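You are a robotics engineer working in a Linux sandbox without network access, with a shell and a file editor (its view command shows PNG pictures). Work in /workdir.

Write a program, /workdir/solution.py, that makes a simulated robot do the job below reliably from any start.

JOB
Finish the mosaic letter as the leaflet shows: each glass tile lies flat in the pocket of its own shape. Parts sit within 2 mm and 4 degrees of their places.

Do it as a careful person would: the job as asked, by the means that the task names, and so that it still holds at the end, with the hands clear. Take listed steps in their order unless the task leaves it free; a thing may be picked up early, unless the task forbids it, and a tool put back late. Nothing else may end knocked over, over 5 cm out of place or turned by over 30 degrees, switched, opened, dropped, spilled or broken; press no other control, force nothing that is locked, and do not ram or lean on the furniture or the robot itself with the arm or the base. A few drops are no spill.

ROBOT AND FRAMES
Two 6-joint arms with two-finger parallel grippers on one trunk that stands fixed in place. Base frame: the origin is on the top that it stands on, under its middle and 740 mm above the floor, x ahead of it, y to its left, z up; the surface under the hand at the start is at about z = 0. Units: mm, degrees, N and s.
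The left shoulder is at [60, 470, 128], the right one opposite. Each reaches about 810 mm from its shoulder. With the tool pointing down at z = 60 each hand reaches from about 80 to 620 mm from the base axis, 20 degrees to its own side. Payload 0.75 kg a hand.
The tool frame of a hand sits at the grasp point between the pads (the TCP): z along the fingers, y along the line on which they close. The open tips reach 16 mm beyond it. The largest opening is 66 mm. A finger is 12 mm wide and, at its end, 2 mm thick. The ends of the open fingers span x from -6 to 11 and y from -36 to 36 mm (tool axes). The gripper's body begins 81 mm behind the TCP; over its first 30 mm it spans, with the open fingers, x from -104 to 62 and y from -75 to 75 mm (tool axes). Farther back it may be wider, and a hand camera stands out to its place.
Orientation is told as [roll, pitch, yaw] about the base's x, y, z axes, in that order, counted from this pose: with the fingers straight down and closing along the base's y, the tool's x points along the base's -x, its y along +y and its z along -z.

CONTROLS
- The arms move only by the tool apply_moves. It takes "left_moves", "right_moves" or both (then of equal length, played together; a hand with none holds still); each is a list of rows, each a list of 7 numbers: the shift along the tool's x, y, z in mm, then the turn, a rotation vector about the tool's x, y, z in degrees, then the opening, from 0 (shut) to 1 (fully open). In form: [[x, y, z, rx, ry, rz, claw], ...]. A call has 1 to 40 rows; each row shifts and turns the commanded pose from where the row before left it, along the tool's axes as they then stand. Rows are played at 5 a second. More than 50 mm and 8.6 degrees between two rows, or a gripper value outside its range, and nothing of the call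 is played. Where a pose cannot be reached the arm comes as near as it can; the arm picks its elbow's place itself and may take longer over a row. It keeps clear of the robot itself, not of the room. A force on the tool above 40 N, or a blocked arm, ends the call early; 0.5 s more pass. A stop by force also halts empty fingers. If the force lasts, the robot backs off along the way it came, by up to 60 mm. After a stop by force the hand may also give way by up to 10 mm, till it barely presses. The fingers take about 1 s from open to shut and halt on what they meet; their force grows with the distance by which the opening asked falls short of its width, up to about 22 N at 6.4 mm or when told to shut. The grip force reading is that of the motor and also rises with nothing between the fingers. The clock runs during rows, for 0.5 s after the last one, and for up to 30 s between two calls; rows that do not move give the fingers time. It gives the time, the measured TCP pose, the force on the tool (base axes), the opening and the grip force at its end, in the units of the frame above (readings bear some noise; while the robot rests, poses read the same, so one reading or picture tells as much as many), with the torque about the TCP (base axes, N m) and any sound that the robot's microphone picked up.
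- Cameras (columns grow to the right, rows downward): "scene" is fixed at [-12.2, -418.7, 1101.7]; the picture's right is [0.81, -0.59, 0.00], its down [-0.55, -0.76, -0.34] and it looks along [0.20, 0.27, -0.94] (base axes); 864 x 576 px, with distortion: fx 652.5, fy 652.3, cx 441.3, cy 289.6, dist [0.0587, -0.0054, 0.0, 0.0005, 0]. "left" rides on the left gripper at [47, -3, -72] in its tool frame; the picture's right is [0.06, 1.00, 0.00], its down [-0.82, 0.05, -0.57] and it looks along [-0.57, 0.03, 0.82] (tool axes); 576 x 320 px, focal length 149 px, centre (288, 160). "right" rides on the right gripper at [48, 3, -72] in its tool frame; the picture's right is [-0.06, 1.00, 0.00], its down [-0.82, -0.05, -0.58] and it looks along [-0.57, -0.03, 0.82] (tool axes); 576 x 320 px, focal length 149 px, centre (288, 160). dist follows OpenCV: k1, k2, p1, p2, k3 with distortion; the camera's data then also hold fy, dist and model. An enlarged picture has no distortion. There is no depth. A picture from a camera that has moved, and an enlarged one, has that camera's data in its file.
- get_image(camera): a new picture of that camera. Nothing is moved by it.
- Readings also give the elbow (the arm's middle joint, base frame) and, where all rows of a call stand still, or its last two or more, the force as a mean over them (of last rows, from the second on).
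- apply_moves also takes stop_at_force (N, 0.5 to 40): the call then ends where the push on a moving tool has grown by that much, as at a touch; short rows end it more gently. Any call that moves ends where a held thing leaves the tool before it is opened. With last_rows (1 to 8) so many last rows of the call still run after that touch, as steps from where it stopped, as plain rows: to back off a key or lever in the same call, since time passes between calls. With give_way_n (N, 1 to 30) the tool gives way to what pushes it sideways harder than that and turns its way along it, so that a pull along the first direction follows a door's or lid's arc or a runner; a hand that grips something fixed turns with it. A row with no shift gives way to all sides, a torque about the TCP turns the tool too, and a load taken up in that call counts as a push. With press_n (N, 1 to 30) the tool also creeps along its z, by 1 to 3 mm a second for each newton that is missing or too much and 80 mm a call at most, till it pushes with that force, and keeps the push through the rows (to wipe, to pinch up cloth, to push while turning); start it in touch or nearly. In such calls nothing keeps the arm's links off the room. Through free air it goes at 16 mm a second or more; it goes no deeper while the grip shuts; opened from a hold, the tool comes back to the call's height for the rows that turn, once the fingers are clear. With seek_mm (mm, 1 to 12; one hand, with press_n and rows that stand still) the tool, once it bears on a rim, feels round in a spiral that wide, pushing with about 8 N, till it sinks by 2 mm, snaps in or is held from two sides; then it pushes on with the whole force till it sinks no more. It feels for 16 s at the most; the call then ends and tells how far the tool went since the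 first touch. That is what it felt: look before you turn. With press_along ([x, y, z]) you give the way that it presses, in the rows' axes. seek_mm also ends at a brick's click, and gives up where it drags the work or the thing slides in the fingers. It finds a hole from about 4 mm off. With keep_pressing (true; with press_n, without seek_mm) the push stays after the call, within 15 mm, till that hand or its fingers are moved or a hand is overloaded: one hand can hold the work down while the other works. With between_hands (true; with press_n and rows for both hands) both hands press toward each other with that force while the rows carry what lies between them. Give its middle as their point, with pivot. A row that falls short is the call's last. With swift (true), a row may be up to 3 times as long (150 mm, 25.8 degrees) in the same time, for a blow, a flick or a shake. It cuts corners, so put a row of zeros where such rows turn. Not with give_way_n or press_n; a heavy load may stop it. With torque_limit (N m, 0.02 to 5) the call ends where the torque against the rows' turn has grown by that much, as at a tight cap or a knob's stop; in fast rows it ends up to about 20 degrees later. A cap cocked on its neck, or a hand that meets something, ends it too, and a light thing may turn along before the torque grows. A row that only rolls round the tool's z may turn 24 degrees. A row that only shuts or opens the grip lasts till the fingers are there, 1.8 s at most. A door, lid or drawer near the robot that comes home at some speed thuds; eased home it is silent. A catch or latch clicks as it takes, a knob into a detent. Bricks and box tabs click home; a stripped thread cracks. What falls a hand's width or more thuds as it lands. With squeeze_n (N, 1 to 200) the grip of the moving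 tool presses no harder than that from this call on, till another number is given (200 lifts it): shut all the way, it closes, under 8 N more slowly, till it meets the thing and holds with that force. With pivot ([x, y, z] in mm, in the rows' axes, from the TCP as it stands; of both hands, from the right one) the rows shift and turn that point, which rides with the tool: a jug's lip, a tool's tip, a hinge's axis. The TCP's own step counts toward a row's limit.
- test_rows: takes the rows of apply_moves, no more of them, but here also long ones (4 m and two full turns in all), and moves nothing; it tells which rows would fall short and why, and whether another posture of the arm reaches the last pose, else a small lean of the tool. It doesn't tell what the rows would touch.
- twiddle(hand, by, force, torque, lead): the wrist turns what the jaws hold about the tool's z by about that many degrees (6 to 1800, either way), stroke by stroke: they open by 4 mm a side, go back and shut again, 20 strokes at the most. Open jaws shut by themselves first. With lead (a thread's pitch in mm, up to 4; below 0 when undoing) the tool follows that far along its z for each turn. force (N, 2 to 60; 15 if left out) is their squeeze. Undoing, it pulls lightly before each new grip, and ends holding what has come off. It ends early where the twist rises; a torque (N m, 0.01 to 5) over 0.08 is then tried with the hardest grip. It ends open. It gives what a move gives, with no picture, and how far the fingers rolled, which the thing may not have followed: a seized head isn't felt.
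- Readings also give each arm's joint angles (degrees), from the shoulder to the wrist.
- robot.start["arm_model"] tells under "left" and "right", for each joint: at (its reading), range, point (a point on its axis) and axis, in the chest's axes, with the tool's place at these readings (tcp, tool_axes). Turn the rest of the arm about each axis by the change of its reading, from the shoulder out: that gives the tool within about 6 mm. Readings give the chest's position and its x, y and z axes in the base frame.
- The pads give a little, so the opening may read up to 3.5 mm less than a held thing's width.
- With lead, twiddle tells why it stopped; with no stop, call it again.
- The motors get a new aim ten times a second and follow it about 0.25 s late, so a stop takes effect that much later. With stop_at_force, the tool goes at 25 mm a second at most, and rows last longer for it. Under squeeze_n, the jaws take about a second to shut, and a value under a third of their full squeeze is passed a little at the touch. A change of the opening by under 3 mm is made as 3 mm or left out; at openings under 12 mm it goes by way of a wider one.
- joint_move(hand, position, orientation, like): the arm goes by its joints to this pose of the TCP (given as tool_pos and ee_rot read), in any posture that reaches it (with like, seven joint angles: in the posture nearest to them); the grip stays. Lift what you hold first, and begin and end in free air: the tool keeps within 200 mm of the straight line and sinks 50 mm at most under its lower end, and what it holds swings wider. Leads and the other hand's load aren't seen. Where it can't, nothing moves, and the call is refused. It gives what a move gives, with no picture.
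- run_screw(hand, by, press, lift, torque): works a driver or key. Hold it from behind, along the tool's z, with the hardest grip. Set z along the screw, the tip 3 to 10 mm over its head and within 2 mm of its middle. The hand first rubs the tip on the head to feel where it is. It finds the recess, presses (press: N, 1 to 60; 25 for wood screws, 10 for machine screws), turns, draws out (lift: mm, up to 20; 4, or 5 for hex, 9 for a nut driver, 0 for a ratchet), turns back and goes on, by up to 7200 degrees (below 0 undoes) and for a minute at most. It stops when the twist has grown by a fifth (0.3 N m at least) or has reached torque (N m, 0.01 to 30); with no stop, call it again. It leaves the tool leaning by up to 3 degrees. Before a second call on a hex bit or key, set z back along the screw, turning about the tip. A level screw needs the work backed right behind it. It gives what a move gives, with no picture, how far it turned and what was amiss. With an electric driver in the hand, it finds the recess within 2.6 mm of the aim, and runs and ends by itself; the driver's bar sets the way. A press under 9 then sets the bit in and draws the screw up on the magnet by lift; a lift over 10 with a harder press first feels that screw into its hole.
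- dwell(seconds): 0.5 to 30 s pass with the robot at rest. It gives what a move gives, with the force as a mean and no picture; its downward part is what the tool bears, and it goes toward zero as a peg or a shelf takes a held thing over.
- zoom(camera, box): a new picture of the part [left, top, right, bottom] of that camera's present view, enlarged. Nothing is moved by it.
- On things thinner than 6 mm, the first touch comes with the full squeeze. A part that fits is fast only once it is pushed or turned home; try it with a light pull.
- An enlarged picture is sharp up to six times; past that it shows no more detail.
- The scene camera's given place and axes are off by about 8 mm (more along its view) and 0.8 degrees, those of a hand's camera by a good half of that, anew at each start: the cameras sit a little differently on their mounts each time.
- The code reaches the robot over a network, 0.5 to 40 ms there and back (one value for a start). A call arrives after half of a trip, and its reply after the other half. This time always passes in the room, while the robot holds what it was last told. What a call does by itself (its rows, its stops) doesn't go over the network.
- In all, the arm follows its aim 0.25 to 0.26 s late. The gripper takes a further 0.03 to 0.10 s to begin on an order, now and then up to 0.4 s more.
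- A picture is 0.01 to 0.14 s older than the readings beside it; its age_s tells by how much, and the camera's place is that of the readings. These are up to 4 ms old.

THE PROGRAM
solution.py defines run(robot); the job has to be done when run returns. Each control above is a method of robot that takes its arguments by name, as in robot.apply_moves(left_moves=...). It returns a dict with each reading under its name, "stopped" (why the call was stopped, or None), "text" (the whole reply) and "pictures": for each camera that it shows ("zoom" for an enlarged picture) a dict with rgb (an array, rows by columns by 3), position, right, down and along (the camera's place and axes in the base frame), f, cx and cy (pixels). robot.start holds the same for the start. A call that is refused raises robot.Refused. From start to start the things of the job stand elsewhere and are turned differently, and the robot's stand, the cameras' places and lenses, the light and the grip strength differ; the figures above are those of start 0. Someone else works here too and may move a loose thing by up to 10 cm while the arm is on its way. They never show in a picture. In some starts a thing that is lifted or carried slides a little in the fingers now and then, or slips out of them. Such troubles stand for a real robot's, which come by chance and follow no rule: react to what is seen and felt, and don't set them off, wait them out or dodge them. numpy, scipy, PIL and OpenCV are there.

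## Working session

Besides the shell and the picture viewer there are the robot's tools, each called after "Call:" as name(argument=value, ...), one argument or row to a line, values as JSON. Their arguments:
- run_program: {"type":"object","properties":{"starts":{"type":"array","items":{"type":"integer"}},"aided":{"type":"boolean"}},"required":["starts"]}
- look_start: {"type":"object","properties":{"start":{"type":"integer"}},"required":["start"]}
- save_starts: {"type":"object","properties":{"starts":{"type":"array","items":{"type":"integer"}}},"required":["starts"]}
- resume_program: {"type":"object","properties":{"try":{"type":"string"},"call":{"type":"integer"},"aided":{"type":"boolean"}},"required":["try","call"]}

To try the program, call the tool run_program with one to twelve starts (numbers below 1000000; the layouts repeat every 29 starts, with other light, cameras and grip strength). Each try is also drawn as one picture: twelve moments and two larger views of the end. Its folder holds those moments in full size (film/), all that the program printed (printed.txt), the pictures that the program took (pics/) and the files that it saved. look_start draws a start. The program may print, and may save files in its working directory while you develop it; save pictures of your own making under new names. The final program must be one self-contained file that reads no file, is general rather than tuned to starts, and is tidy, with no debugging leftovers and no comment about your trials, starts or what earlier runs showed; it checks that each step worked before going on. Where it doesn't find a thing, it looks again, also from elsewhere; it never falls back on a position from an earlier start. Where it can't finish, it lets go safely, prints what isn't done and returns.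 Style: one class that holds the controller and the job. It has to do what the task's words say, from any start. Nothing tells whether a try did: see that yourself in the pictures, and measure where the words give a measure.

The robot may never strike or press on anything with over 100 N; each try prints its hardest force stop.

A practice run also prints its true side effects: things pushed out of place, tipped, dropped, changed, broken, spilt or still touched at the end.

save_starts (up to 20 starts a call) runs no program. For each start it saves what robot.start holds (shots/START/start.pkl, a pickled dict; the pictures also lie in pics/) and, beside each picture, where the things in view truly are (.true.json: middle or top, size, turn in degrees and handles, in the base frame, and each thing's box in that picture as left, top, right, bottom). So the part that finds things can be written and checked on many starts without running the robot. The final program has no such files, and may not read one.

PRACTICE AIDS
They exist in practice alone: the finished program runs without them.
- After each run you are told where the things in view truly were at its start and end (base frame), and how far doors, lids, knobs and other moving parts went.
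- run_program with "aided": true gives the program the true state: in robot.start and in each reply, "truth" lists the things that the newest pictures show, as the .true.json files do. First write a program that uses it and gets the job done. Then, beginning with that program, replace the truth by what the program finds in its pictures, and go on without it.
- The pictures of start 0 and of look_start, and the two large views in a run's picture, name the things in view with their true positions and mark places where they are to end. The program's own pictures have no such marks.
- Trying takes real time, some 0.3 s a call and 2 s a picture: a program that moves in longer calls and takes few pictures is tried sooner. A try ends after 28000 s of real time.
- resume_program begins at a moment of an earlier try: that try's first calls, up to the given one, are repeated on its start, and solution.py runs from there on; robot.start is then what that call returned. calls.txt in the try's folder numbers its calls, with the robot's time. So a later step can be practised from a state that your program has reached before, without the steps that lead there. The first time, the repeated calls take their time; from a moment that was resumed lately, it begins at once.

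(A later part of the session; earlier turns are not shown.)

```bash
cd /workdir; wc -l src/*.py; cat dev/build.sh; cat src/a_head.py
```

```text
  283 src/a_head.py
  384 src/b_see.py
  392 src/c_move.py
  153 src/d_plan.py
  315 src/e_job.py
    4 src/z_run.py
 1531 total
#!/bin/bash
# usage: build.sh [dev scripts]
cd /workdir; cat src/[a-y]_*.py > dev/core.py; cat dev/core.py "$@" > solution.py; python3 -m py_compile solution.py; date
"""Lay the twelve glass tiles of the mosaic letter U into their pockets.

The scene camera finds the blank, the leaflet and the tiles.  Each arm is then
calibrated with its hand camera, on its own fingertips and on the blank.  Tile
by tile, in the leaflet's order, a hand takes the tile by its inner and outer
edge, measures how it sits in the fingers and steers it into its pocket by
sight.  A tile that no arm can both reach and lay is first set down on a free
spot and taken anew.

Lengths are in mm, angles in radians unless named otherwise; poses are 4 x 4
matrices.  A hand's "grip" frame has the tool's axes and lies midway between
the ends of its fingers.
"""
import contextlib
import itertools
from types import SimpleNamespace

import cv2
import numpy as np
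from scipy.optimize import least_squares
from scipy.spatial.transform import Rotation

DEG = np.pi / 180

# The kit.  The blank's frame lies on the table under its middle, with x toward
# the tips of the U.  The pockets are listed in the order of the leaflet's steps.
POCKETS = (
    ((101.43, 62.97), (101.44, 105.02), (54.22, 104.99), (70.00, 62.96)),
    ((66.86, 62.94), (56.27, 90.64), (37.96, 105.00), (21.74, 104.96), (29.22, 62.86)),
    ((14.36, 62.93), (23.53, 77.62), (18.64, 104.89), (-10.55, 103.93), (-1.06, 62.75)),
    ((-7.45, 77.04), (-13.52, 103.31), (-60.01, 83.46), (-29.62, 53.44), (-15.12, 58.49)),
    ((-53.10, 27.71), (-41.31, 41.34), (-42.95, 62.44), (-62.55, 81.76), (-81.81, 61.67)),
    ((-54.75, 25.03), (-74.10, 47.90), (-88.71, 45.58), (-100.36, 16.75), (-59.54, 6.46)),
    ((-56.96, -18.84), (-58.44, -6.56), (-74.61, 7.24), (-100.77, 13.81), (-98.56, -25.76)),
    ((-65.21, -79.22), (-41.23, -44.83), (-55.96, -21.74), (-97.59, -28.56)),
    ((-1.30, -104.17), (-7.88, -76.31), (-23.65, -54.58), (-39.31, -46.22), (-63.13, -81.21)),
    ((37.38, -105.05), (28.95, -62.96), (6.57, -62.17), (-4.84, -76.07), (1.89, -104.86)),
    ((75.51, -62.93), (32.06, -62.97), (37.47, -90.09), (50.30, -104.84), (63.01, -104.90)),
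    ((101.69, -104.78), (101.70, -62.94), (78.36, -62.97), (66.25, -105.05)),
)
COLOURS = ("green", "yellow", "blue", "white", "orange", "green",
           "red", "white", "blue", "yellow", "red", "orange")
HUES = {"red": (0.82, -0.41, -0.41), "orange": (0.72, -0.03, -0.69), "yellow": (0.49, 0.32, -0.81),
        "green": (-0.73, 0.68, 0.05), "blue": (-0.58, -0.21, 0.79)}
RIM_HEIGHT, POCKET_DEPTH, POCKET_PLAY = 31.0, 4.0, 0.7
TILE_HEIGHT, TILE_ROUNDING, GLINT_WIDTH = 13.0, 1.0, 1.4
BEND_X, BEND_INNER, BEND_OUTER, TIPS_X = 2.94, 54.92, 111.0, 108.06
JIG_BLOCKS = (((-113, 55), (-36, 122)), ((-113, -127), (-35, -60)), ((-55, -55), (29, 55)))
JIG_HEIGHT = 15.0
# The leaflet's frame lies on the middle of its front foot, with x to its back.
LEAFLET_WIDTH, LEAFLET_DEPTH, LEAFLET_TOP = 420.0, 193.0, (149.0, 265.0)
# The bench, in the blank's frame: a wall bounds it on the left, and its far corners are kept for supplies.
WALL_Y, SUPPLIES, SUPPLIES_HEIGHT = 710.0, ((240.0, 510.0), (400.0, 710.0)), 190.0

# The robot.
FINGERTIPS = (3.3, 0.0, 16.0)
FULL_OPENING = 66.0
TOOL_DOWN = np.diag([-1.0, 1.0, -1.0])
# Balls (x, y, z, radius) that cover the gripper's body, in the grip frame.
GRIPPER_BODY = np.array(
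    [(-3, y, -112, 25) for y in (-54, -27, 0, 27, 54)]
    + [(-3, y, -85, 22) for y in (-42, 42)]
    + [(-45, 0, -135, 22), (-82, 0, -135, 29), (45, 0, -92, 16), (-3, 0, -160, 36), (-3, 0, -216, 40)], float)
# Balls that cover the camera mast, in the base frame.
MAST = np.array([(0, 0, z, 52) for z in (5, 30)] + [(0, 0, z, 44) for z in (55, 75)]
                + [(-0.27 * (z - 90), 0, z, 21) for z in range(100, 460, 15)], float)
# Cylinders (radius, height) that cover an arm's foot.
ARM_FOOT = ((102.0, 6.0), (66.0, 72.0), (36.0, 150.0))
# The upper arm's length, and the half width and half thickness of its top.
UPPER_ARM = (300.0, 35.0, 30.0)
# How far a joint's aim must lead it before it moves, backward and forward.
FRICTION_LEAD = np.radians([[-0.12, -2.0, -0.9, -0.15, -0.1, -0.15], [0.12, 0.0, 0.0, 0.15, 0.3, 0.15]])
JOINT_SCATTER = np.radians([0.05, 0.08, 0.1, 0.1, 0.15, 0.1])

WORK_AREA = ((-110.0, -720.0), (690.0, 720.0))
# Places for the hand cameras to search, ahead of the blank and to its left.
SEARCH_GRID = ((-220, -30, 160), (-470, -280, -95, 95, 280, 470))
PARK = (290.0, 450.0, 200.0)
# Hand poses from which the blank is seen: short of its middle, aside, height and turn in degrees.
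CALIBRATION_VIEWS = ((90, 0, 200, 0), (80, 110, 110, -70), (-10, 0, 130, 160), (80, -110, 110, 70), (220, 0, 90, 0),
                     (140, 60, 150, -30), (140, -60, 150, 30), (50, 0, 110, -100), (160, 0, 180, 0))
# The middle of what a hand camera sees beside the fingers, in the grip's axes.
LINE_OF_SIGHT = np.array([-0.12, 0.0, 0.99])
GRIP_HEIGHT, HOVER = 7.2, 26.0
# How far a carried tile is expected to stray in the fingers, along and about the grip's axes.
CARRIED = (1.0, 0.3, 1.0, 0.003, 0.01, 0.02)
MOST_TURNS = 12


class Trouble(Exception):
    """A step did not work out; the job goes on from a new look at things."""


def rigid(position=(0.0, 0.0, 0.0), rotvec=(0.0, 0.0, 0.0), axes=None):
    """The pose with this position, turned by a rotation vector or given by its axes."""
    pose = np.eye(4)
    pose[:3, 3] = position
    if axes is None:
        pose[:3, :3] = cv2.Rodrigues(np.array(rotvec, float))[0]
    else:
        u, _, v = np.linalg.svd(axes)
        pose[:3, :3] = u @ v
    return pose


def twist(six):
    return rigid(six[:3], six[3:6])


def untwist(pose):
    return np.r_[pose[:3, 3], Rotation.from_matrix(pose[:3, :3]).as_rotvec()]


def inverse(pose):
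    return np.linalg.inv(pose)


def moved(pose, points):
    return np.asarray(points, float) @ pose[:3, :3].T + pose[:3, 3]


def raised(pose, height):
    return rigid((0, 0, height)) @ pose


def flat_pose(x, y, z, yaw):
    return rigid((x, y, z), (0, 0, yaw))


def hand_pose(x, y, z, yaw):
    """Fingers straight down, the hand camera facing the way of yaw."""
    return flat_pose(x, y, z, yaw) @ rigid(axes=TOOL_DOWN)


def yaw_of(pose):
    return np.arctan2(pose[1, 0], pose[0, 0])


def tilt_of(pose):
    return np.arccos(min(1.0, abs(pose[2, 2])))


def offset(goal, pose):
    """Shift and turn that bring pose to goal, in the outer frame's axes."""
    return np.r_[goal[:3, 3] - pose[:3, 3], Rotation.from_matrix(goal[:3, :3] @ pose[:3, :3].T).as_rotvec()]


def apart(pose, others):
    """Whether a tile in this pose is another one than those in the other poses."""
    return all(np.linalg.norm(pose[:3, 3] - other[:3, 3]) >= 22 for other in others)


def row(before, after, claw):
    """The row of apply_moves that leads from one tool pose to another."""
    step = untwist(inverse(before) @ after)
    return [*step[:3].tolist(), *np.degrees(step[3:]).tolist(), claw]


def wrapped(angle):
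    return (angle + np.pi) % (2 * np.pi) - np.pi


def unit(vectors):
    return vectors / np.maximum(np.linalg.norm(vectors, axis=-1, keepdims=True), 1e-9)


def at_height(points, z):
    points = np.asarray(points, float)
    return np.concatenate([points, np.broadcast_to(z, points.shape[:-1])[..., None]], axis=-1)


def side_normals(polygon):
    along = unit(np.roll(polygon, -1, axis=0) - polygon)
    return np.c_[along[:, 1], -along[:, 0]]


def inset(polygon, by):
    normals = side_normals(polygon)
    reach = (normals * polygon).sum(axis=1) - by
    return np.array([np.linalg.solve(normals[[i - 1, i]], reach[[i - 1, i]]) for i in range(len(polygon))])


def centroid(polygon):
    moments = cv2.moments(polygon.astype(np.float32))
    return np.array([moments["m10"], moments["m01"]]) / moments["m00"]


def outline(polygon, z, step=2.0, margin=1.5):
    """Samples along a counter-clockwise polygon: rows of point, tangent and outward direction."""
    rows = []
    for a, b, normal in zip(polygon, np.roll(polygon, -1, axis=0), side_normals(polygon)):
        length = np.linalg.norm(b - a)
        spots = np.linspace(margin, length - margin, max(2, int(length / step))) if length > 3 * margin \
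            else [length / 2]
        rows += [[(*(a + (b - a) * s / length), z), (*((b - a) / length), 0), (*normal, 0)] for s in spots]
    return np.array(rows)


def prism(polygon, low, high):
    return np.vstack([at_height(polygon, low), at_height(polygon, high)])


def prism_distance(points, polygon, height):
    """About how far points lie outside a convex prism that stands on z = 0."""
    normals = side_normals(polygon)
    aside = (points[..., :2] @ normals.T - (normals * polygon).sum(axis=1)).max(axis=-1)
    return corner_distance(aside, points[..., 2] - height)


def corner_distance(a, b):
    return np.where((a > 0) & (b > 0), np.hypot(a, b), np.maximum(a, b))


def rectangle(low, high):
    return np.array([low, (high[0], low[1]), high, (low[0], high[1])], float)


def letter_shape():
    """The outline of the U, counter-clockwise."""
    turn = np.linspace(90 * DEG, 270 * DEG, 46)
    arc = np.c_[np.cos(turn), np.sin(turn)]
    return np.vstack([[(TIPS_X, BEND_OUTER)], arc * BEND_OUTER + (BEND_X, 0),
                      [(TIPS_X, -BEND_OUTER), (TIPS_X, -BEND_INNER)],
                      arc[::-1] * BEND_INNER + (BEND_X, 0), [(TIPS_X, BEND_INNER)]])


def finger_corners(opening, side, depths):
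    """Corners of a finger's cross sections at these distances from its end, in the grip frame."""
    return np.array([(x, side * (opening / 2 + y), -d) for d in depths
                     for x in (5.0 + 0.197 * d, -5.0 - 0.355 * d)
                     for y in (-0.09 + 0.1 * d, 1.59 + 0.454 * d)])


def finger_edges(opening):
    """The outline of both fingers' ends as the hand camera sees it; rows as from outline."""
    rows = []
    for side in (1, -1):
        ends, backs = finger_corners(opening, side, (0, 22)).reshape(2, 4, 3)
        for a, b, outward in ((ends[1], backs[1], (0, side, 0)), (ends[0], ends[2], (0, -side, 0)),
                              (ends[2], backs[2], (0, -side, 0))):
            rows += [(a + share * (b - a), unit(b - a), outward) for share in np.linspace(0.1, 0.9, 12)]
    return np.array(rows)


def disc(radius):
    return cv2.getStructuringElement(cv2.MORPH_ELLIPSE, (1 + 2 * round(radius),) * 2)


def project(view, points):
    """Pixel positions of points given in the camera's frame."""
    return points[..., :2] / np.maximum(points[..., 2:], 1e-3) * view.f + view.centre


def pixels(view, points):
    return project(view, moved(inverse(view.pose), points))


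def sample(image, where):
    """The image at these pixel positions; NaN outside it."""
    grid = np.clip(where - 0.5, -1e4, 1e4).reshape(where.shape[0], -1, 2).astype(np.float32)
    values = cv2.remap(image, grid, None, cv2.INTER_LINEAR, borderMode=cv2.BORDER_CONSTANT,
                       borderValue=(np.nan,) * 3)
    return values.reshape(where.shape[:-1] + image.shape[2:])


class Mosaic:
    """The controller and the job."""

    def __init__(self, robot):
        self.robot = robot
        self.reading = robot.start
        self.random = np.random.default_rng(0)
        self.arms = [self.make_arm(name) for name in ("left", "right")]
        self.scene = self.make_view(robot.start["pictures"]["scene"])
        self.pockets = [np.array(pocket, float) for pocket in POCKETS]
        self.shapes = [inset(pocket, POCKET_PLAY) - centroid(pocket) for pocket in self.pockets]
        self.seats = [rigid((*centroid(pocket), RIM_HEIGHT - POCKET_DEPTH)) for pocket in self.pockets]
        self.blank = None
        self.leaflet = None
        self.loose = {}
        self.laid = set()
        self.turns = [0] * len(POCKETS)
```

```bash
cd /workdir; cat src/b_see.py
```

```text
    # ---------------------------------------------------------------- pictures

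    @staticmethod
    def make_view(picture):
        axes = np.stack([picture[name] for name in ("right", "down", "along")], axis=1)
        return SimpleNamespace(image=np.asarray(picture["rgb"], np.float32), f=picture["f"],
                               centre=np.array([picture["cx"], picture["cy"]]),
                               pose=rigid(picture["position"], axes=axes), covers=[])

    def look(self, arm, points=None):
        """A picture by an arm's camera, or by the scene camera, enlarged so as to frame these points."""
        lens = arm.lens if arm else self.scene
        if arm:
            lens.pose = self.grip_pose(arm) @ arm.mount
        size = np.array(lens.image.shape[1::-1], float)
        low, high = np.zeros(2), size
        if points is not None:
            where = np.clip(pixels(lens, points), 0, size)
            low, high = where.min(axis=0), where.max(axis=0)
        half = size / 2 * np.clip(((high - low) / size).max(), 1 / 6, 1)
        middle = np.clip((low + high) / 2, half, size - half)
        box = np.clip([middle - half, middle + half], 0, size).ravel()
        reply = self.robot.zoom(camera=arm.name if arm else "scene", box=box.tolist())
        view = self.make_view(reply["pictures"]["zoom"])
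        view.pose = lens.pose
        if arm:
            view.covers = [moved(self.grip_pose(arm), finger_corners(self.opening(arm), side, (0, 55)))
                           for side in (1, -1)]
        return view

    @staticmethod
    def hidden(view, covers, margin):
        """An image that is 1 where convex bodies, given by their corners, stand in the way."""
        mask = np.zeros(view.image.shape[:2], np.uint8)
        for corners in covers:
            seen = moved(inverse(view.pose), corners)
            if seen[:, 2].min() > 3:
                hull = cv2.convexHull(np.clip(project(view, seen), -1e4, 1e4).astype(np.int32))
                cv2.fillConvexPoly(mask, hull, 1)
                cv2.polylines(mask, [hull], True, 1, 1 + int(2 * margin * view.f / seen[:, 2].max()))
        return mask.astype(np.float32)

    @staticmethod
    def contrast(view, kind, pose):
        """An image whose values fall as one leaves a thing of this kind, at about this pose, across its outline."""
        if kind in HUES:
            hue = np.float32(HUES[kind])
            like, unlike = view.image @ hue, np.abs(view.image @ np.cross(hue, np.float32([0.577] * 3)))
            like -= np.clip(1.5 * unlike - 0.5 * like - 5, 0, np.maximum(like, 0))
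            glint = GLINT_WIDTH * view.f / np.linalg.norm(pose[:3, 3] - view.pose[:3, 3])
            return cv2.morphologyEx(like, cv2.MORPH_CLOSE, disc(glint / 2))
        weights = {"white": (0.1, 0.2, 0.7), "pocket": (0, -0.4, -0.6), "finger": (-0.33, -0.33, -0.33)}
        return view.image @ np.float32(weights[kind])

    # ------------------------------------------------------------ model fitting

    def measure_edges(self, view, image, mask, pose, edges, reach, either_way):
        """Find each model edge across its direction.

        Returns which samples are in view and, for those, the pixels that a small twist of the model
        moves them by, their distance from the edge found (NaN if there is none) and their pixels per mm.
        """
        to_camera = inverse(view.pose) @ pose
        seen = moved(to_camera, edges[:, 0])
        where = project(view, seen)
        along = unit(project(view, moved(to_camera, edges[:, 0] + edges[:, 1])) - where)
        across = np.c_[-along[:, 1], along[:, 0]]
        scale = ((project(view, moved(to_camera, edges[:, 0] + edges[:, 2])) - where) * across).sum(axis=1)
        across, scale = across * np.sign(scale)[:, None], np.abs(scale)
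        keep = (seen[:, 2] > 20) & (scale > 0.3) & (sample(mask, where[:, None])[:, 0] == 0)
        if not keep.any():
            return keep, np.zeros((0, 6)), np.zeros(0), np.zeros(0)
        edges, seen, where, along, across, scale = (a[keep] for a in (edges, seen, where, along, across, scale))
        window = np.maximum(reach * scale, 1.5)[:, None]
        steps = np.arange(-np.ceil(window.max()) - 1.5, np.ceil(window.max()) + 1.6, 0.5)
        line = where[:, None] + steps[:, None] * across[:, None]
        profile = sum(sample(image, line + shift * along[:, None]) for shift in (-1.3, 0, 1.3)) / 3
        fall = np.nan_to_num(profile[:, :-3] - profile[:, 3:])
        steps = steps[:-3] + 0.75
        fall = np.abs(fall) if either_way else fall
        merit = np.where(np.abs(steps) <= window + 0.5, fall * np.exp(-0.5 * (steps / window) ** 2), -1)
        merit[:, 1:-1] *= (fall[:, 1:-1] >= fall[:, :-2]) & (fall[:, 1:-1] >= fall[:, 2:])
        peak = np.clip(merit.argmax(axis=1), 1, len(steps) - 2)
        before, top, after = (fall[np.arange(len(peak)), peak + i] for i in (-1, 0, 1))
        distance = steps[peak] + 0.25 * np.clip((after - before) / np.maximum(2 * top - before - after, 1e-6), -1, 1)
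        distance[(top < 3.5) | (merit.max(axis=1) <= 0)] = np.nan
        pull = view.f / seen[:, 2:] * np.c_[across, -(across * seen[:, :2]).sum(axis=1) / seen[:, 2]]
        pull = pull @ to_camera[:3, :3]
        return keep, np.c_[pull, np.cross(edges[:, 0], pull)], distance, scale

    def fit(self, sights, pose, kind, spread, reaches, about=np.eye(4)):
        """Refine a pose on the edges in several pictures.

        sights lists (view, contrast image, mask, function from pose to edges).  spread is how far the model's
        frame about may stray from the first guess.  support is the share of the edges in view that match.
        """
        expected, turn, scaling = pose, about[:3, :3].T, np.eye(7)
        scaling[:6, :6] = np.block([[turn, turn @ np.cross(np.eye(3), about[:3, 3]).T], [0 * turn, turn]])
        # A seventh unknown takes up the pixels by which glare widens the pale rim.
        scaling /= np.r_[spread, 1.0 if kind == "pocket" else 0.001][:, None]
        stiffness = scaling.T @ scaling
        for reach in reaches:
            parts = [self.measure_edges(view, image, mask, pose, edges(pose), reach, kind == "white")
                     for view, image, mask, edges in sights]
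            in_view, slopes, distance, scale = (np.concatenate(part) for part in zip(*parts))
            found = np.isfinite(distance)
            slopes, distance, scale = np.c_[slopes[found], np.ones(found.sum())], distance[found], scale[found]
            strayed, change = np.r_[untwist(inverse(expected) @ pose), 0], np.zeros(7)
            for narrowing in (1.5, 2, 3, 4, 6, 8):
                miss = (distance - slopes @ change) / np.maximum(reach * scale / narrowing, 0.45)
                weight = 1 / (1 + miss ** 2) ** 2
                change = np.linalg.solve(slopes.T @ (slopes * weight[:, None]) + stiffness,
                                         slopes.T @ (weight * distance) - stiffness @ strayed)
            pose = pose @ twist(change)
        matched = np.zeros_like(in_view)
        matched[np.flatnonzero(in_view)[found]] = np.abs(distance - slopes @ change) < np.maximum(0.3 * scale, 0.7)
        return SimpleNamespace(pose=pose, matched=matched, in_view=in_view,
                               support=matched.sum() / max(in_view.sum(), 1))

    def match_outlines(self, view, area, shapes, low, high, count):
        """Slide and turn flat shapes over an area; yields (shape's index, x, y, yaw, share that matches).

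        Sides that face the camera are looked for at the height low, the others at the height high.
        """
        cell, ways = 2.0, 16
        fine = np.stack(np.meshgrid(*(np.arange(a, b, cell / 2) for a, b in zip(*area))), axis=-1)
        ground = fine[::2, ::2]
        tensors = []
        for z in (low, high):
            flat = cv2.GaussianBlur(sample(view.image, pixels(view, at_height(fine, z))), (0, 0), 0.8)
            dy, dx = (np.nan_to_num(d) for d in np.gradient(flat, axis=(0, 1)))
            tensors.append([cv2.blur((a * b).sum(axis=2), (2, 2))[::2, ::2] for a, b in ((dx, dx), (dx, dy), (dy, dy))])
        border = int(max(np.abs(edges[:, 0, :2]).max() for edges in shapes) * 1.5 / cell) + 2
        maps = []
        for angle in np.arange(ways) * 2 * np.pi / ways:
            c, s = np.cos(angle), np.sin(angle)
            xx, xy, yy = np.where((view.pose[:2, 3] - ground) @ (c, s) > 0, *tensors)
            power = np.maximum(c * c * xx + 2 * c * s * xy + s * s * yy, 0)
            strength = np.clip(np.sqrt(power) / 8 - 0.2, 0, 1) * (power / (xx + yy + 1e-6)) ** 3
            strength = 0.5 * strength + 0.5 * cv2.dilate(strength, np.ones((3, 3)))
            maps.append(np.pad((100 * strength).astype(np.uint16), border))
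        rows, columns = ground.shape[:2]
        for index, edges in enumerate(shapes):
            best, best_yaw = np.zeros((rows, columns), np.uint16), np.zeros((rows, columns))
            turns = int(np.linalg.norm(edges[:, 0, :2], axis=1).max() * 2)
            for yaw in np.arange(turns) * 2 * np.pi / turns:
                shifts = np.rint(moved(flat_pose(0, 0, 0, yaw), edges[:, 0])[:, :2] / cell).astype(int) + border
                facing = np.rint((np.arctan2(edges[:, 2, 1], edges[:, 2, 0]) + yaw) * ways / (2 * np.pi)).astype(int)
                total = np.zeros_like(best)
                for (i, j), way in zip(shifts, facing % ways):
                    total += maps[way][j:j + rows, i:i + columns]
                best_yaw[total > best] = yaw
                best = np.maximum(best, total)
            for _ in range(count):
                j, i = np.unravel_index(best.argmax(), best.shape)
                yield index, *ground[j, i], best_yaw[j, i], best[j, i] / (100 * len(edges))
                best[max(j - 6, 0):j + 7, max(i - 6, 0):i + 7] = 0

    # -------------------------------------------------------------- the blank

    def rim_edges(self, step=2.0):
        """The edges of the blank's pale top, with 'outward' pointing onto it."""
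        border = outline(letter_shape(), RIM_HEIGHT, step, 3.0) * np.array([1, 1, -1])[:, None]
        return np.vstack([border] + [outline(pocket, RIM_HEIGHT, step)
                                     for k, pocket in enumerate(self.pockets) if k not in self.laid])

    def rough_rim(self):
        return np.vstack([outline(inset(pocket, 0.5), RIM_HEIGHT, 14.0, 5.0) for pocket in self.pockets])

    def scan_blank(self, view, pose, spread, pivot):
        """Search widely round pose, at random and ever more closely, for the best match of the blank's edges."""
        edges, width = self.rim_edges()[::4], 1.8
        points = moved(inverse(pivot) @ pose, edges[:, 0])
        outward = edges[:, 2] @ (inverse(pivot) @ pose)[:3, :3].T
        to_camera = inverse(view.pose) @ pivot
        scale = view.f / np.linalg.norm(moved(to_camera, points.mean(axis=0)))
        image, spread = self.contrast(view, "pocket", pose), np.array(spread, float)
        guesses = self.random.normal(size=(4000, 6)) * spread
        for coarse in (3.0, 2.0, 1.5, 1.0, 1.0, 0.7):
            blurred = cv2.GaussianBlur(image, (0, 0), max(0.6, 0.3 * coarse * width * scale))
            turns = Rotation.from_rotvec(guesses[:, 3:]).as_matrix().transpose(0, 2, 1)
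            inner, outer = (sample(blurred, project(view, moved(to_camera, p @ turns + guesses[:, None, :3])))
                            for p in (points - coarse * width * outward, points + 0.6 * width * outward))
            fall = np.clip(np.nan_to_num(inner - outer), -35, 35)
            best = guesses[np.argsort(-fall.mean(axis=1))[:30]]
            scatter = 0.3 * np.cov(best.T) + np.diag(0.002 * spread ** 2)
            guesses = np.vstack([best, best[self.random.integers(30, size=1200)]
                                 + self.random.multivariate_normal(np.zeros(6), scatter, 1200)])
        return pivot @ twist(best[0]) @ inverse(pivot) @ pose

    def fit_blank(self, view, pose, spread, reaches, about=rigid((0, 0, RIM_HEIGHT))):
        edges = self.rim_edges()
        covers = [moved(pose @ self.seats[k], prism(self.shapes[k], POCKET_DEPTH, TILE_HEIGHT)) for k in self.laid]
        sight = view, self.contrast(view, "pocket", pose), self.hidden(view, view.covers + covers, 1.5), lambda _: edges
        return self.fit([sight], pose, "pocket", spread, reaches, about)

    @staticmethod
    def blank_corners(pose, margin):
        reach = BEND_OUTER + margin
        return moved(pose, at_height(rectangle((-reach, -reach), (reach, reach)), RIM_HEIGHT))

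    def find_blank(self, arm):
        """Find the blank with an arm's camera, or with the scene camera, whose pose is then corrected by it."""
        view = self.look(arm)
        for _, x, y, yaw, _ in self.match_outlines(view, WORK_AREA, [self.rough_rim()], RIM_HEIGHT, RIM_HEIGHT, 4):
            guess = flat_pose(x, y, 0, yaw)
            view = self.look(arm, self.blank_corners(guess, 15))
            pose = self.scan_blank(view, guess, (4, 4, 6, 0.02, 0.02, 0.03), guess)
            found = self.fit_blank(view, pose, (15, 15, 15, 0.03, 0.03, 0.05), (1.5, 1.0, 0.7, 0.5))
            if found.support > 0.55:
                self.blank = flat_pose(*found.pose[:2, 3], 0, yaw_of(found.pose))
                if not arm:
                    self.scene.pose = self.blank @ inverse(found.pose) @ self.scene.pose
                return True
        return False

    # ------------------------------------------------------------- the leaflet

    def find_leaflet(self, arm):
        """Find the leaflet as a bright leaning rectangle that faces the robot."""
        view = self.look(arm)
        slope = np.hypot(*LEAFLET_TOP)
        face = np.array([(0, 1, 0), (LEAFLET_TOP[0] / slope, 0, LEAFLET_TOP[1] / slope)])
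        edges = outline(rectangle((-LEAFLET_WIDTH / 2, 0), (LEAFLET_WIDTH / 2, slope)), 0, 20.0, 10.0)[..., :2] @ face
        paper = np.log(view.image.min(axis=2) + 20)
        guesses = np.array(list(itertools.product(np.arange(250, 700, 7.0), np.arange(-420, 421, 7.0),
                                                  np.arange(-30, 31, 2.5) * DEG)))
        for width in (7.0, 5.0, 3.0, 2.5):
            blurred = cv2.GaussianBlur(paper, (0, 0), 0.15 * width)
            scores = []
            for part in np.array_split(guesses, 1 + len(guesses) // 5000):
                turns = Rotation.from_rotvec(np.outer(part[:, 2], (0, 0, 1))).as_matrix().transpose(0, 2, 1)
                inner, outer = (sample(blurred, pixels(view, (edges[:, 0] + by * edges[:, 2]) @ turns
                                                       + at_height(part[:, None, :2], 0)))
                                for by in (-width, width))
                bright = np.nan_to_num(np.clip(inner - np.percentile(paper[::8, ::8], 97), -0.6, -0.2) + 0.4)
                scores.append((np.clip(np.nan_to_num(inner - outer), -0.1, 0.3) + 0.5 * bright).mean(axis=1))
            scores = np.concatenate(scores)
            best = guesses[np.argsort(-scores)[:40]]
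            guesses = np.vstack([best, np.repeat(best, 60, axis=0)
                                 + self.random.normal(size=(2400, 3)) * (0.6, 0.6, 0.003) * width])
        if scores.max() > 0.12:
            self.leaflet = flat_pose(best[0, 0], best[0, 1], 0, best[0, 2])
        return self.leaflet is not None

    # --------------------------------------------------------------- the tiles

    def tile_edges(self, k, view, pose):
        """A tile's edges in a picture: its rounded top, then its foot, with no outward direction where unseen."""
        edges = outline(self.shapes[k], 0.0, 1.5, 2.0)
        sight = moved(inverse(pose), view.pose[:3, 3]) - edges[:, 0]
        slant = np.arctan2((sight * edges[:, 2]).sum(axis=1), sight[:, 2])
        shown = np.sin(slant) * TILE_HEIGHT * view.f / np.linalg.norm(sight, axis=1) > 3.5
        top, bend = edges.copy(), np.where(slant > 0, 30 * DEG, -slant)
        top[:, 0] -= TILE_ROUNDING * (1 - np.cos(bend))[:, None] * edges[:, 2]
        top[:, 0, 2] = TILE_HEIGHT - TILE_ROUNDING * (1 - np.sin(bend))
        edges[~shown | (k in self.laid), 2] = 0
        return np.vstack([top, edges])

    def tile_corners(self, k, pose, margin=0.0):
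        shape = self.shapes[k] + margin * unit(self.shapes[k])
        return moved(pose, prism(shape, 0, TILE_HEIGHT))

    def fit_tile(self, view, k, guesses, spread, reaches=(3.0, 2.0, 1.2, 0.8, 0.5), about=np.eye(4)):
        """Fit a tile's edges from each of the first guesses, and give the best fit.

        A side matches by its top or by its foot; seen is the share of the outline that is in view.
        """
        sight = (view, self.contrast(view, COLOURS[k], guesses[0]), self.hidden(view, view.covers, 1.0),
                 lambda pose: self.tile_edges(k, view, pose))
        fits = [self.fit([sight], guess, COLOURS[k], spread, reaches, about) for guess in guesses]
        for found in fits:
            matched, in_view = (flags.reshape(2, -1).any(axis=0) for flags in (found.matched, found.in_view))
            found.support, found.seen = matched.sum() / max(in_view.sum(), 1), in_view.mean()
        return max(fits, key=lambda found: found.support + 0.5 * found.matched.mean() - 0.1 * tilt_of(found.pose))

    def fit_perched(self, view, k, guesses):
        """Fit a tile that may lean on something, trying several tilts about each guess."""
        top = rigid((0, 0, TILE_HEIGHT))
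        tilts = [(0, 0, 0)] + [(0.4 * np.cos(way), 0.4 * np.sin(way), 0) for way in np.arange(5) * 72 * DEG]
        guesses = [guess @ top @ rigid(rotvec=tilt) @ inverse(top) for guess in guesses for tilt in tilts]
        found = self.fit_tile(view, k, guesses, (8, 8, 10, 0.1, 0.1, 0.2), (6.0, 4.0, 3.0, 2.0, 1.2), top)
        return self.fit_tile(view, k, [found.pose], (10, 10, 15, 0.3, 0.3, 0.3), about=top)

    def colour_match(self, view, k, pose):
        """From 0 to 1, how well the colours within a tile's silhouette suit that tile."""
        edge = outline(self.shapes[k], TILE_HEIGHT, 1.5, 2.0)
        inner = np.vstack([edge[:, 0] - by * edge[:, 2] for by in (1.5, 4, 8)])
        inside, table = (sample(view.image, pixels(view, moved(pose, points))[:, None])[:, 0]
                         for points in (inner, edge[:, 0] + 12 * edge[:, 2]))
        inside, table = (colours[np.isfinite(colours[:, 0])] for colours in (inside, table))
        if min(len(inside), len(table)) < 10:
            return 0.0
        table = table[np.argsort(np.ptp(table, axis=1) / (table.sum(axis=1) + 1))[:len(table) // 2]].mean(axis=0)
        colour = inside.mean(axis=0) * table.mean() / (table + 1)
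        chroma = colour - colour.mean()
        vivid = np.linalg.norm(chroma)
        if COLOURS[k] == "white":
            return float(np.clip((32 - vivid) / 14, 0, 1) * np.clip((colour.mean() / table.mean() - 0.85) / 0.15, 0, 1))
        hue_error = np.arccos(np.clip(chroma @ unit(np.array(HUES[COLOURS[k]])) / max(vivid, 1e-6), -1, 1))
        return float(np.clip((32 * DEG - hue_error) / (14 * DEG), 0, 1) * np.clip((vivid - 4) / 12, 0, 1))

    def in_sight(self, view, pose):
        """Whether the leaflet, which has tiles printed on it, leaves the view of a tile in this pose free."""
        top = moved(pose, (0, 0, TILE_HEIGHT))
        return self.leaflet_distance(top + np.outer(np.geomspace(0.002, 1, 60), view.pose[:3, 3] - top)).min() > 0

    def plausible(self, view, k, pose):
        """Whether a tile could rest in this pose, and be seen there."""
        underside = moved(pose, outline(self.shapes[k], 0.0, 6.0, 0.0)[:, 0])
        inside = np.minimum(self.low_distance(underside, tiles=False), underside[:, 2]).min() < -7
        afloat = np.minimum(self.low_distance(underside, without=k), underside[:, 2]).min() > 7
        return not inside and not afloat and self.in_sight(view, pose)

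    def match_tiles(self, view, area, wanted, floor, count):
        """Rough poses of these tiles lying level at the height floor in an area, as (share that matches, tile, pose)."""
        shapes = [outline(self.shapes[k], 0, 6.0, 3.0) for k in wanted]
        return [(share, wanted[index], flat_pose(x, y, floor, yaw)) for index, x, y, yaw, share
                in self.match_outlines(view, area, shapes, floor, floor + TILE_HEIGHT - 1, count)]

    def rating(self, view, k, found):
        """A factor from 0 to 1 for a sighting, by its colour, by how much of it is in view and by its place."""
        return self.plausible(view, k, found.pose) * min(1.0, found.seen + 0.15) \
            * (0.6 + 0.4 * self.colour_match(view, k, found.pose))

    def spot_tiles(self, view, area):
        """The unlaid tiles that seem to lie flat on the table in an area, as (score, tile, pose)."""
        spotted = []
        for share, k, pose in self.match_tiles(view, area, self.unlaid(), 0.0, 5):
            if share > 0.4 and self.colour_match(view, k, pose) > 0:
                found = self.fit_tile(view, k, [pose], (5, 5, 1, 0.003, 0.003, 0.2), (3.0, 2.0, 1.2, 0.8))
                spotted.append(((share + found.support) / 2 * self.rating(view, k, found), k,
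                                flat_pose(*found.pose[:2, 3], 0, yaw_of(found.pose))))
        return spotted

    def spot_fallen(self, view, area, k):
        """Sightings of a tile lying anyhow in an area, from the patches of its colour that nothing accounts for."""
        floor = 0.7 * RIM_HEIGHT
        ground = np.stack(np.meshgrid(*(np.arange(a, b, 2.0) for a, b in zip(*area))), axis=-1)
        where = pixels(view, at_height(ground, floor + TILE_HEIGHT))
        known = [self.tile_corners(j, pose) for j, pose in self.tile_poses().items() if COLOURS[j] == COLOURS[k]]
        colour = self.contrast(view, COLOURS[k], rigid((*np.mean(area, axis=0), floor)))
        colour[self.hidden(view, view.covers + known, 0) > 0] = np.nan
        patches = cv2.GaussianBlur(cv2.erode(np.nan_to_num(sample(colour, where), nan=-50), disc(4)), (0, 0), 3)
        spotted = []
        for _ in range(10):
            middle = ground.reshape(-1, 2)[patches.argmax()]
            patches[np.linalg.norm(ground - middle, axis=-1) < 25] = -np.inf
            guesses = [flat_pose(*middle, floor, yaw) for yaw in np.arange(15) * 24 * DEG]
            if max(self.colour_match(view, k, guess) for guess in guesses[::4]) > 0.3 \
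                    and self.in_sight(view, guesses[0]):
                found = self.fit_perched(view, k, guesses)
                spotted.append((found.support * self.rating(view, k, found), k, found.pose))
                if spotted[-1][0] > 0.9 or len(spotted) == 4:
                    break
        return spotted

    def note_tiles(self, spotted):
        """Enter the surest of these sightings in the map, one for each tile and for each place."""
        noted = {}
        for score, k, pose in sorted(spotted, key=lambda sighting: -sighting[0]):
            if score > 0.77 and k not in noted and apart(pose, noted.values()):
                noted[k] = pose
        self.loose = {**{k: pose for k, pose in self.loose.items() if apart(pose, noted.values())}, **noted}

    def tile_poses(self):
        return {**self.loose, **{k: self.blank @ self.seats[k] for k in self.laid}}

    def unlaid(self):
        return [k for k in range(len(POCKETS)) if k not in self.laid]

    def missing(self):
        return [k for k in self.unlaid() if k not in self.loose]

    def survey(self):
        """Look for all loose tiles with the scene camera, part by part of the table; gives all sightings."""
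        (x0, y0), (x1, y1) = WORK_AREA
        spotted = []
        for xs, ys in itertools.product(itertools.pairwise(np.linspace(x0, x1, 3)),
                                        itertools.pairwise(np.linspace(y0, y1, 4))):
            area = ((xs[0] - 35, ys[0] - 35), (xs[1] + 35, ys[1] + 35))
            spotted += self.spot_tiles(self.look(None, at_height(rectangle(*area), 0)), area)
        self.note_tiles(spotted)
        return spotted
```

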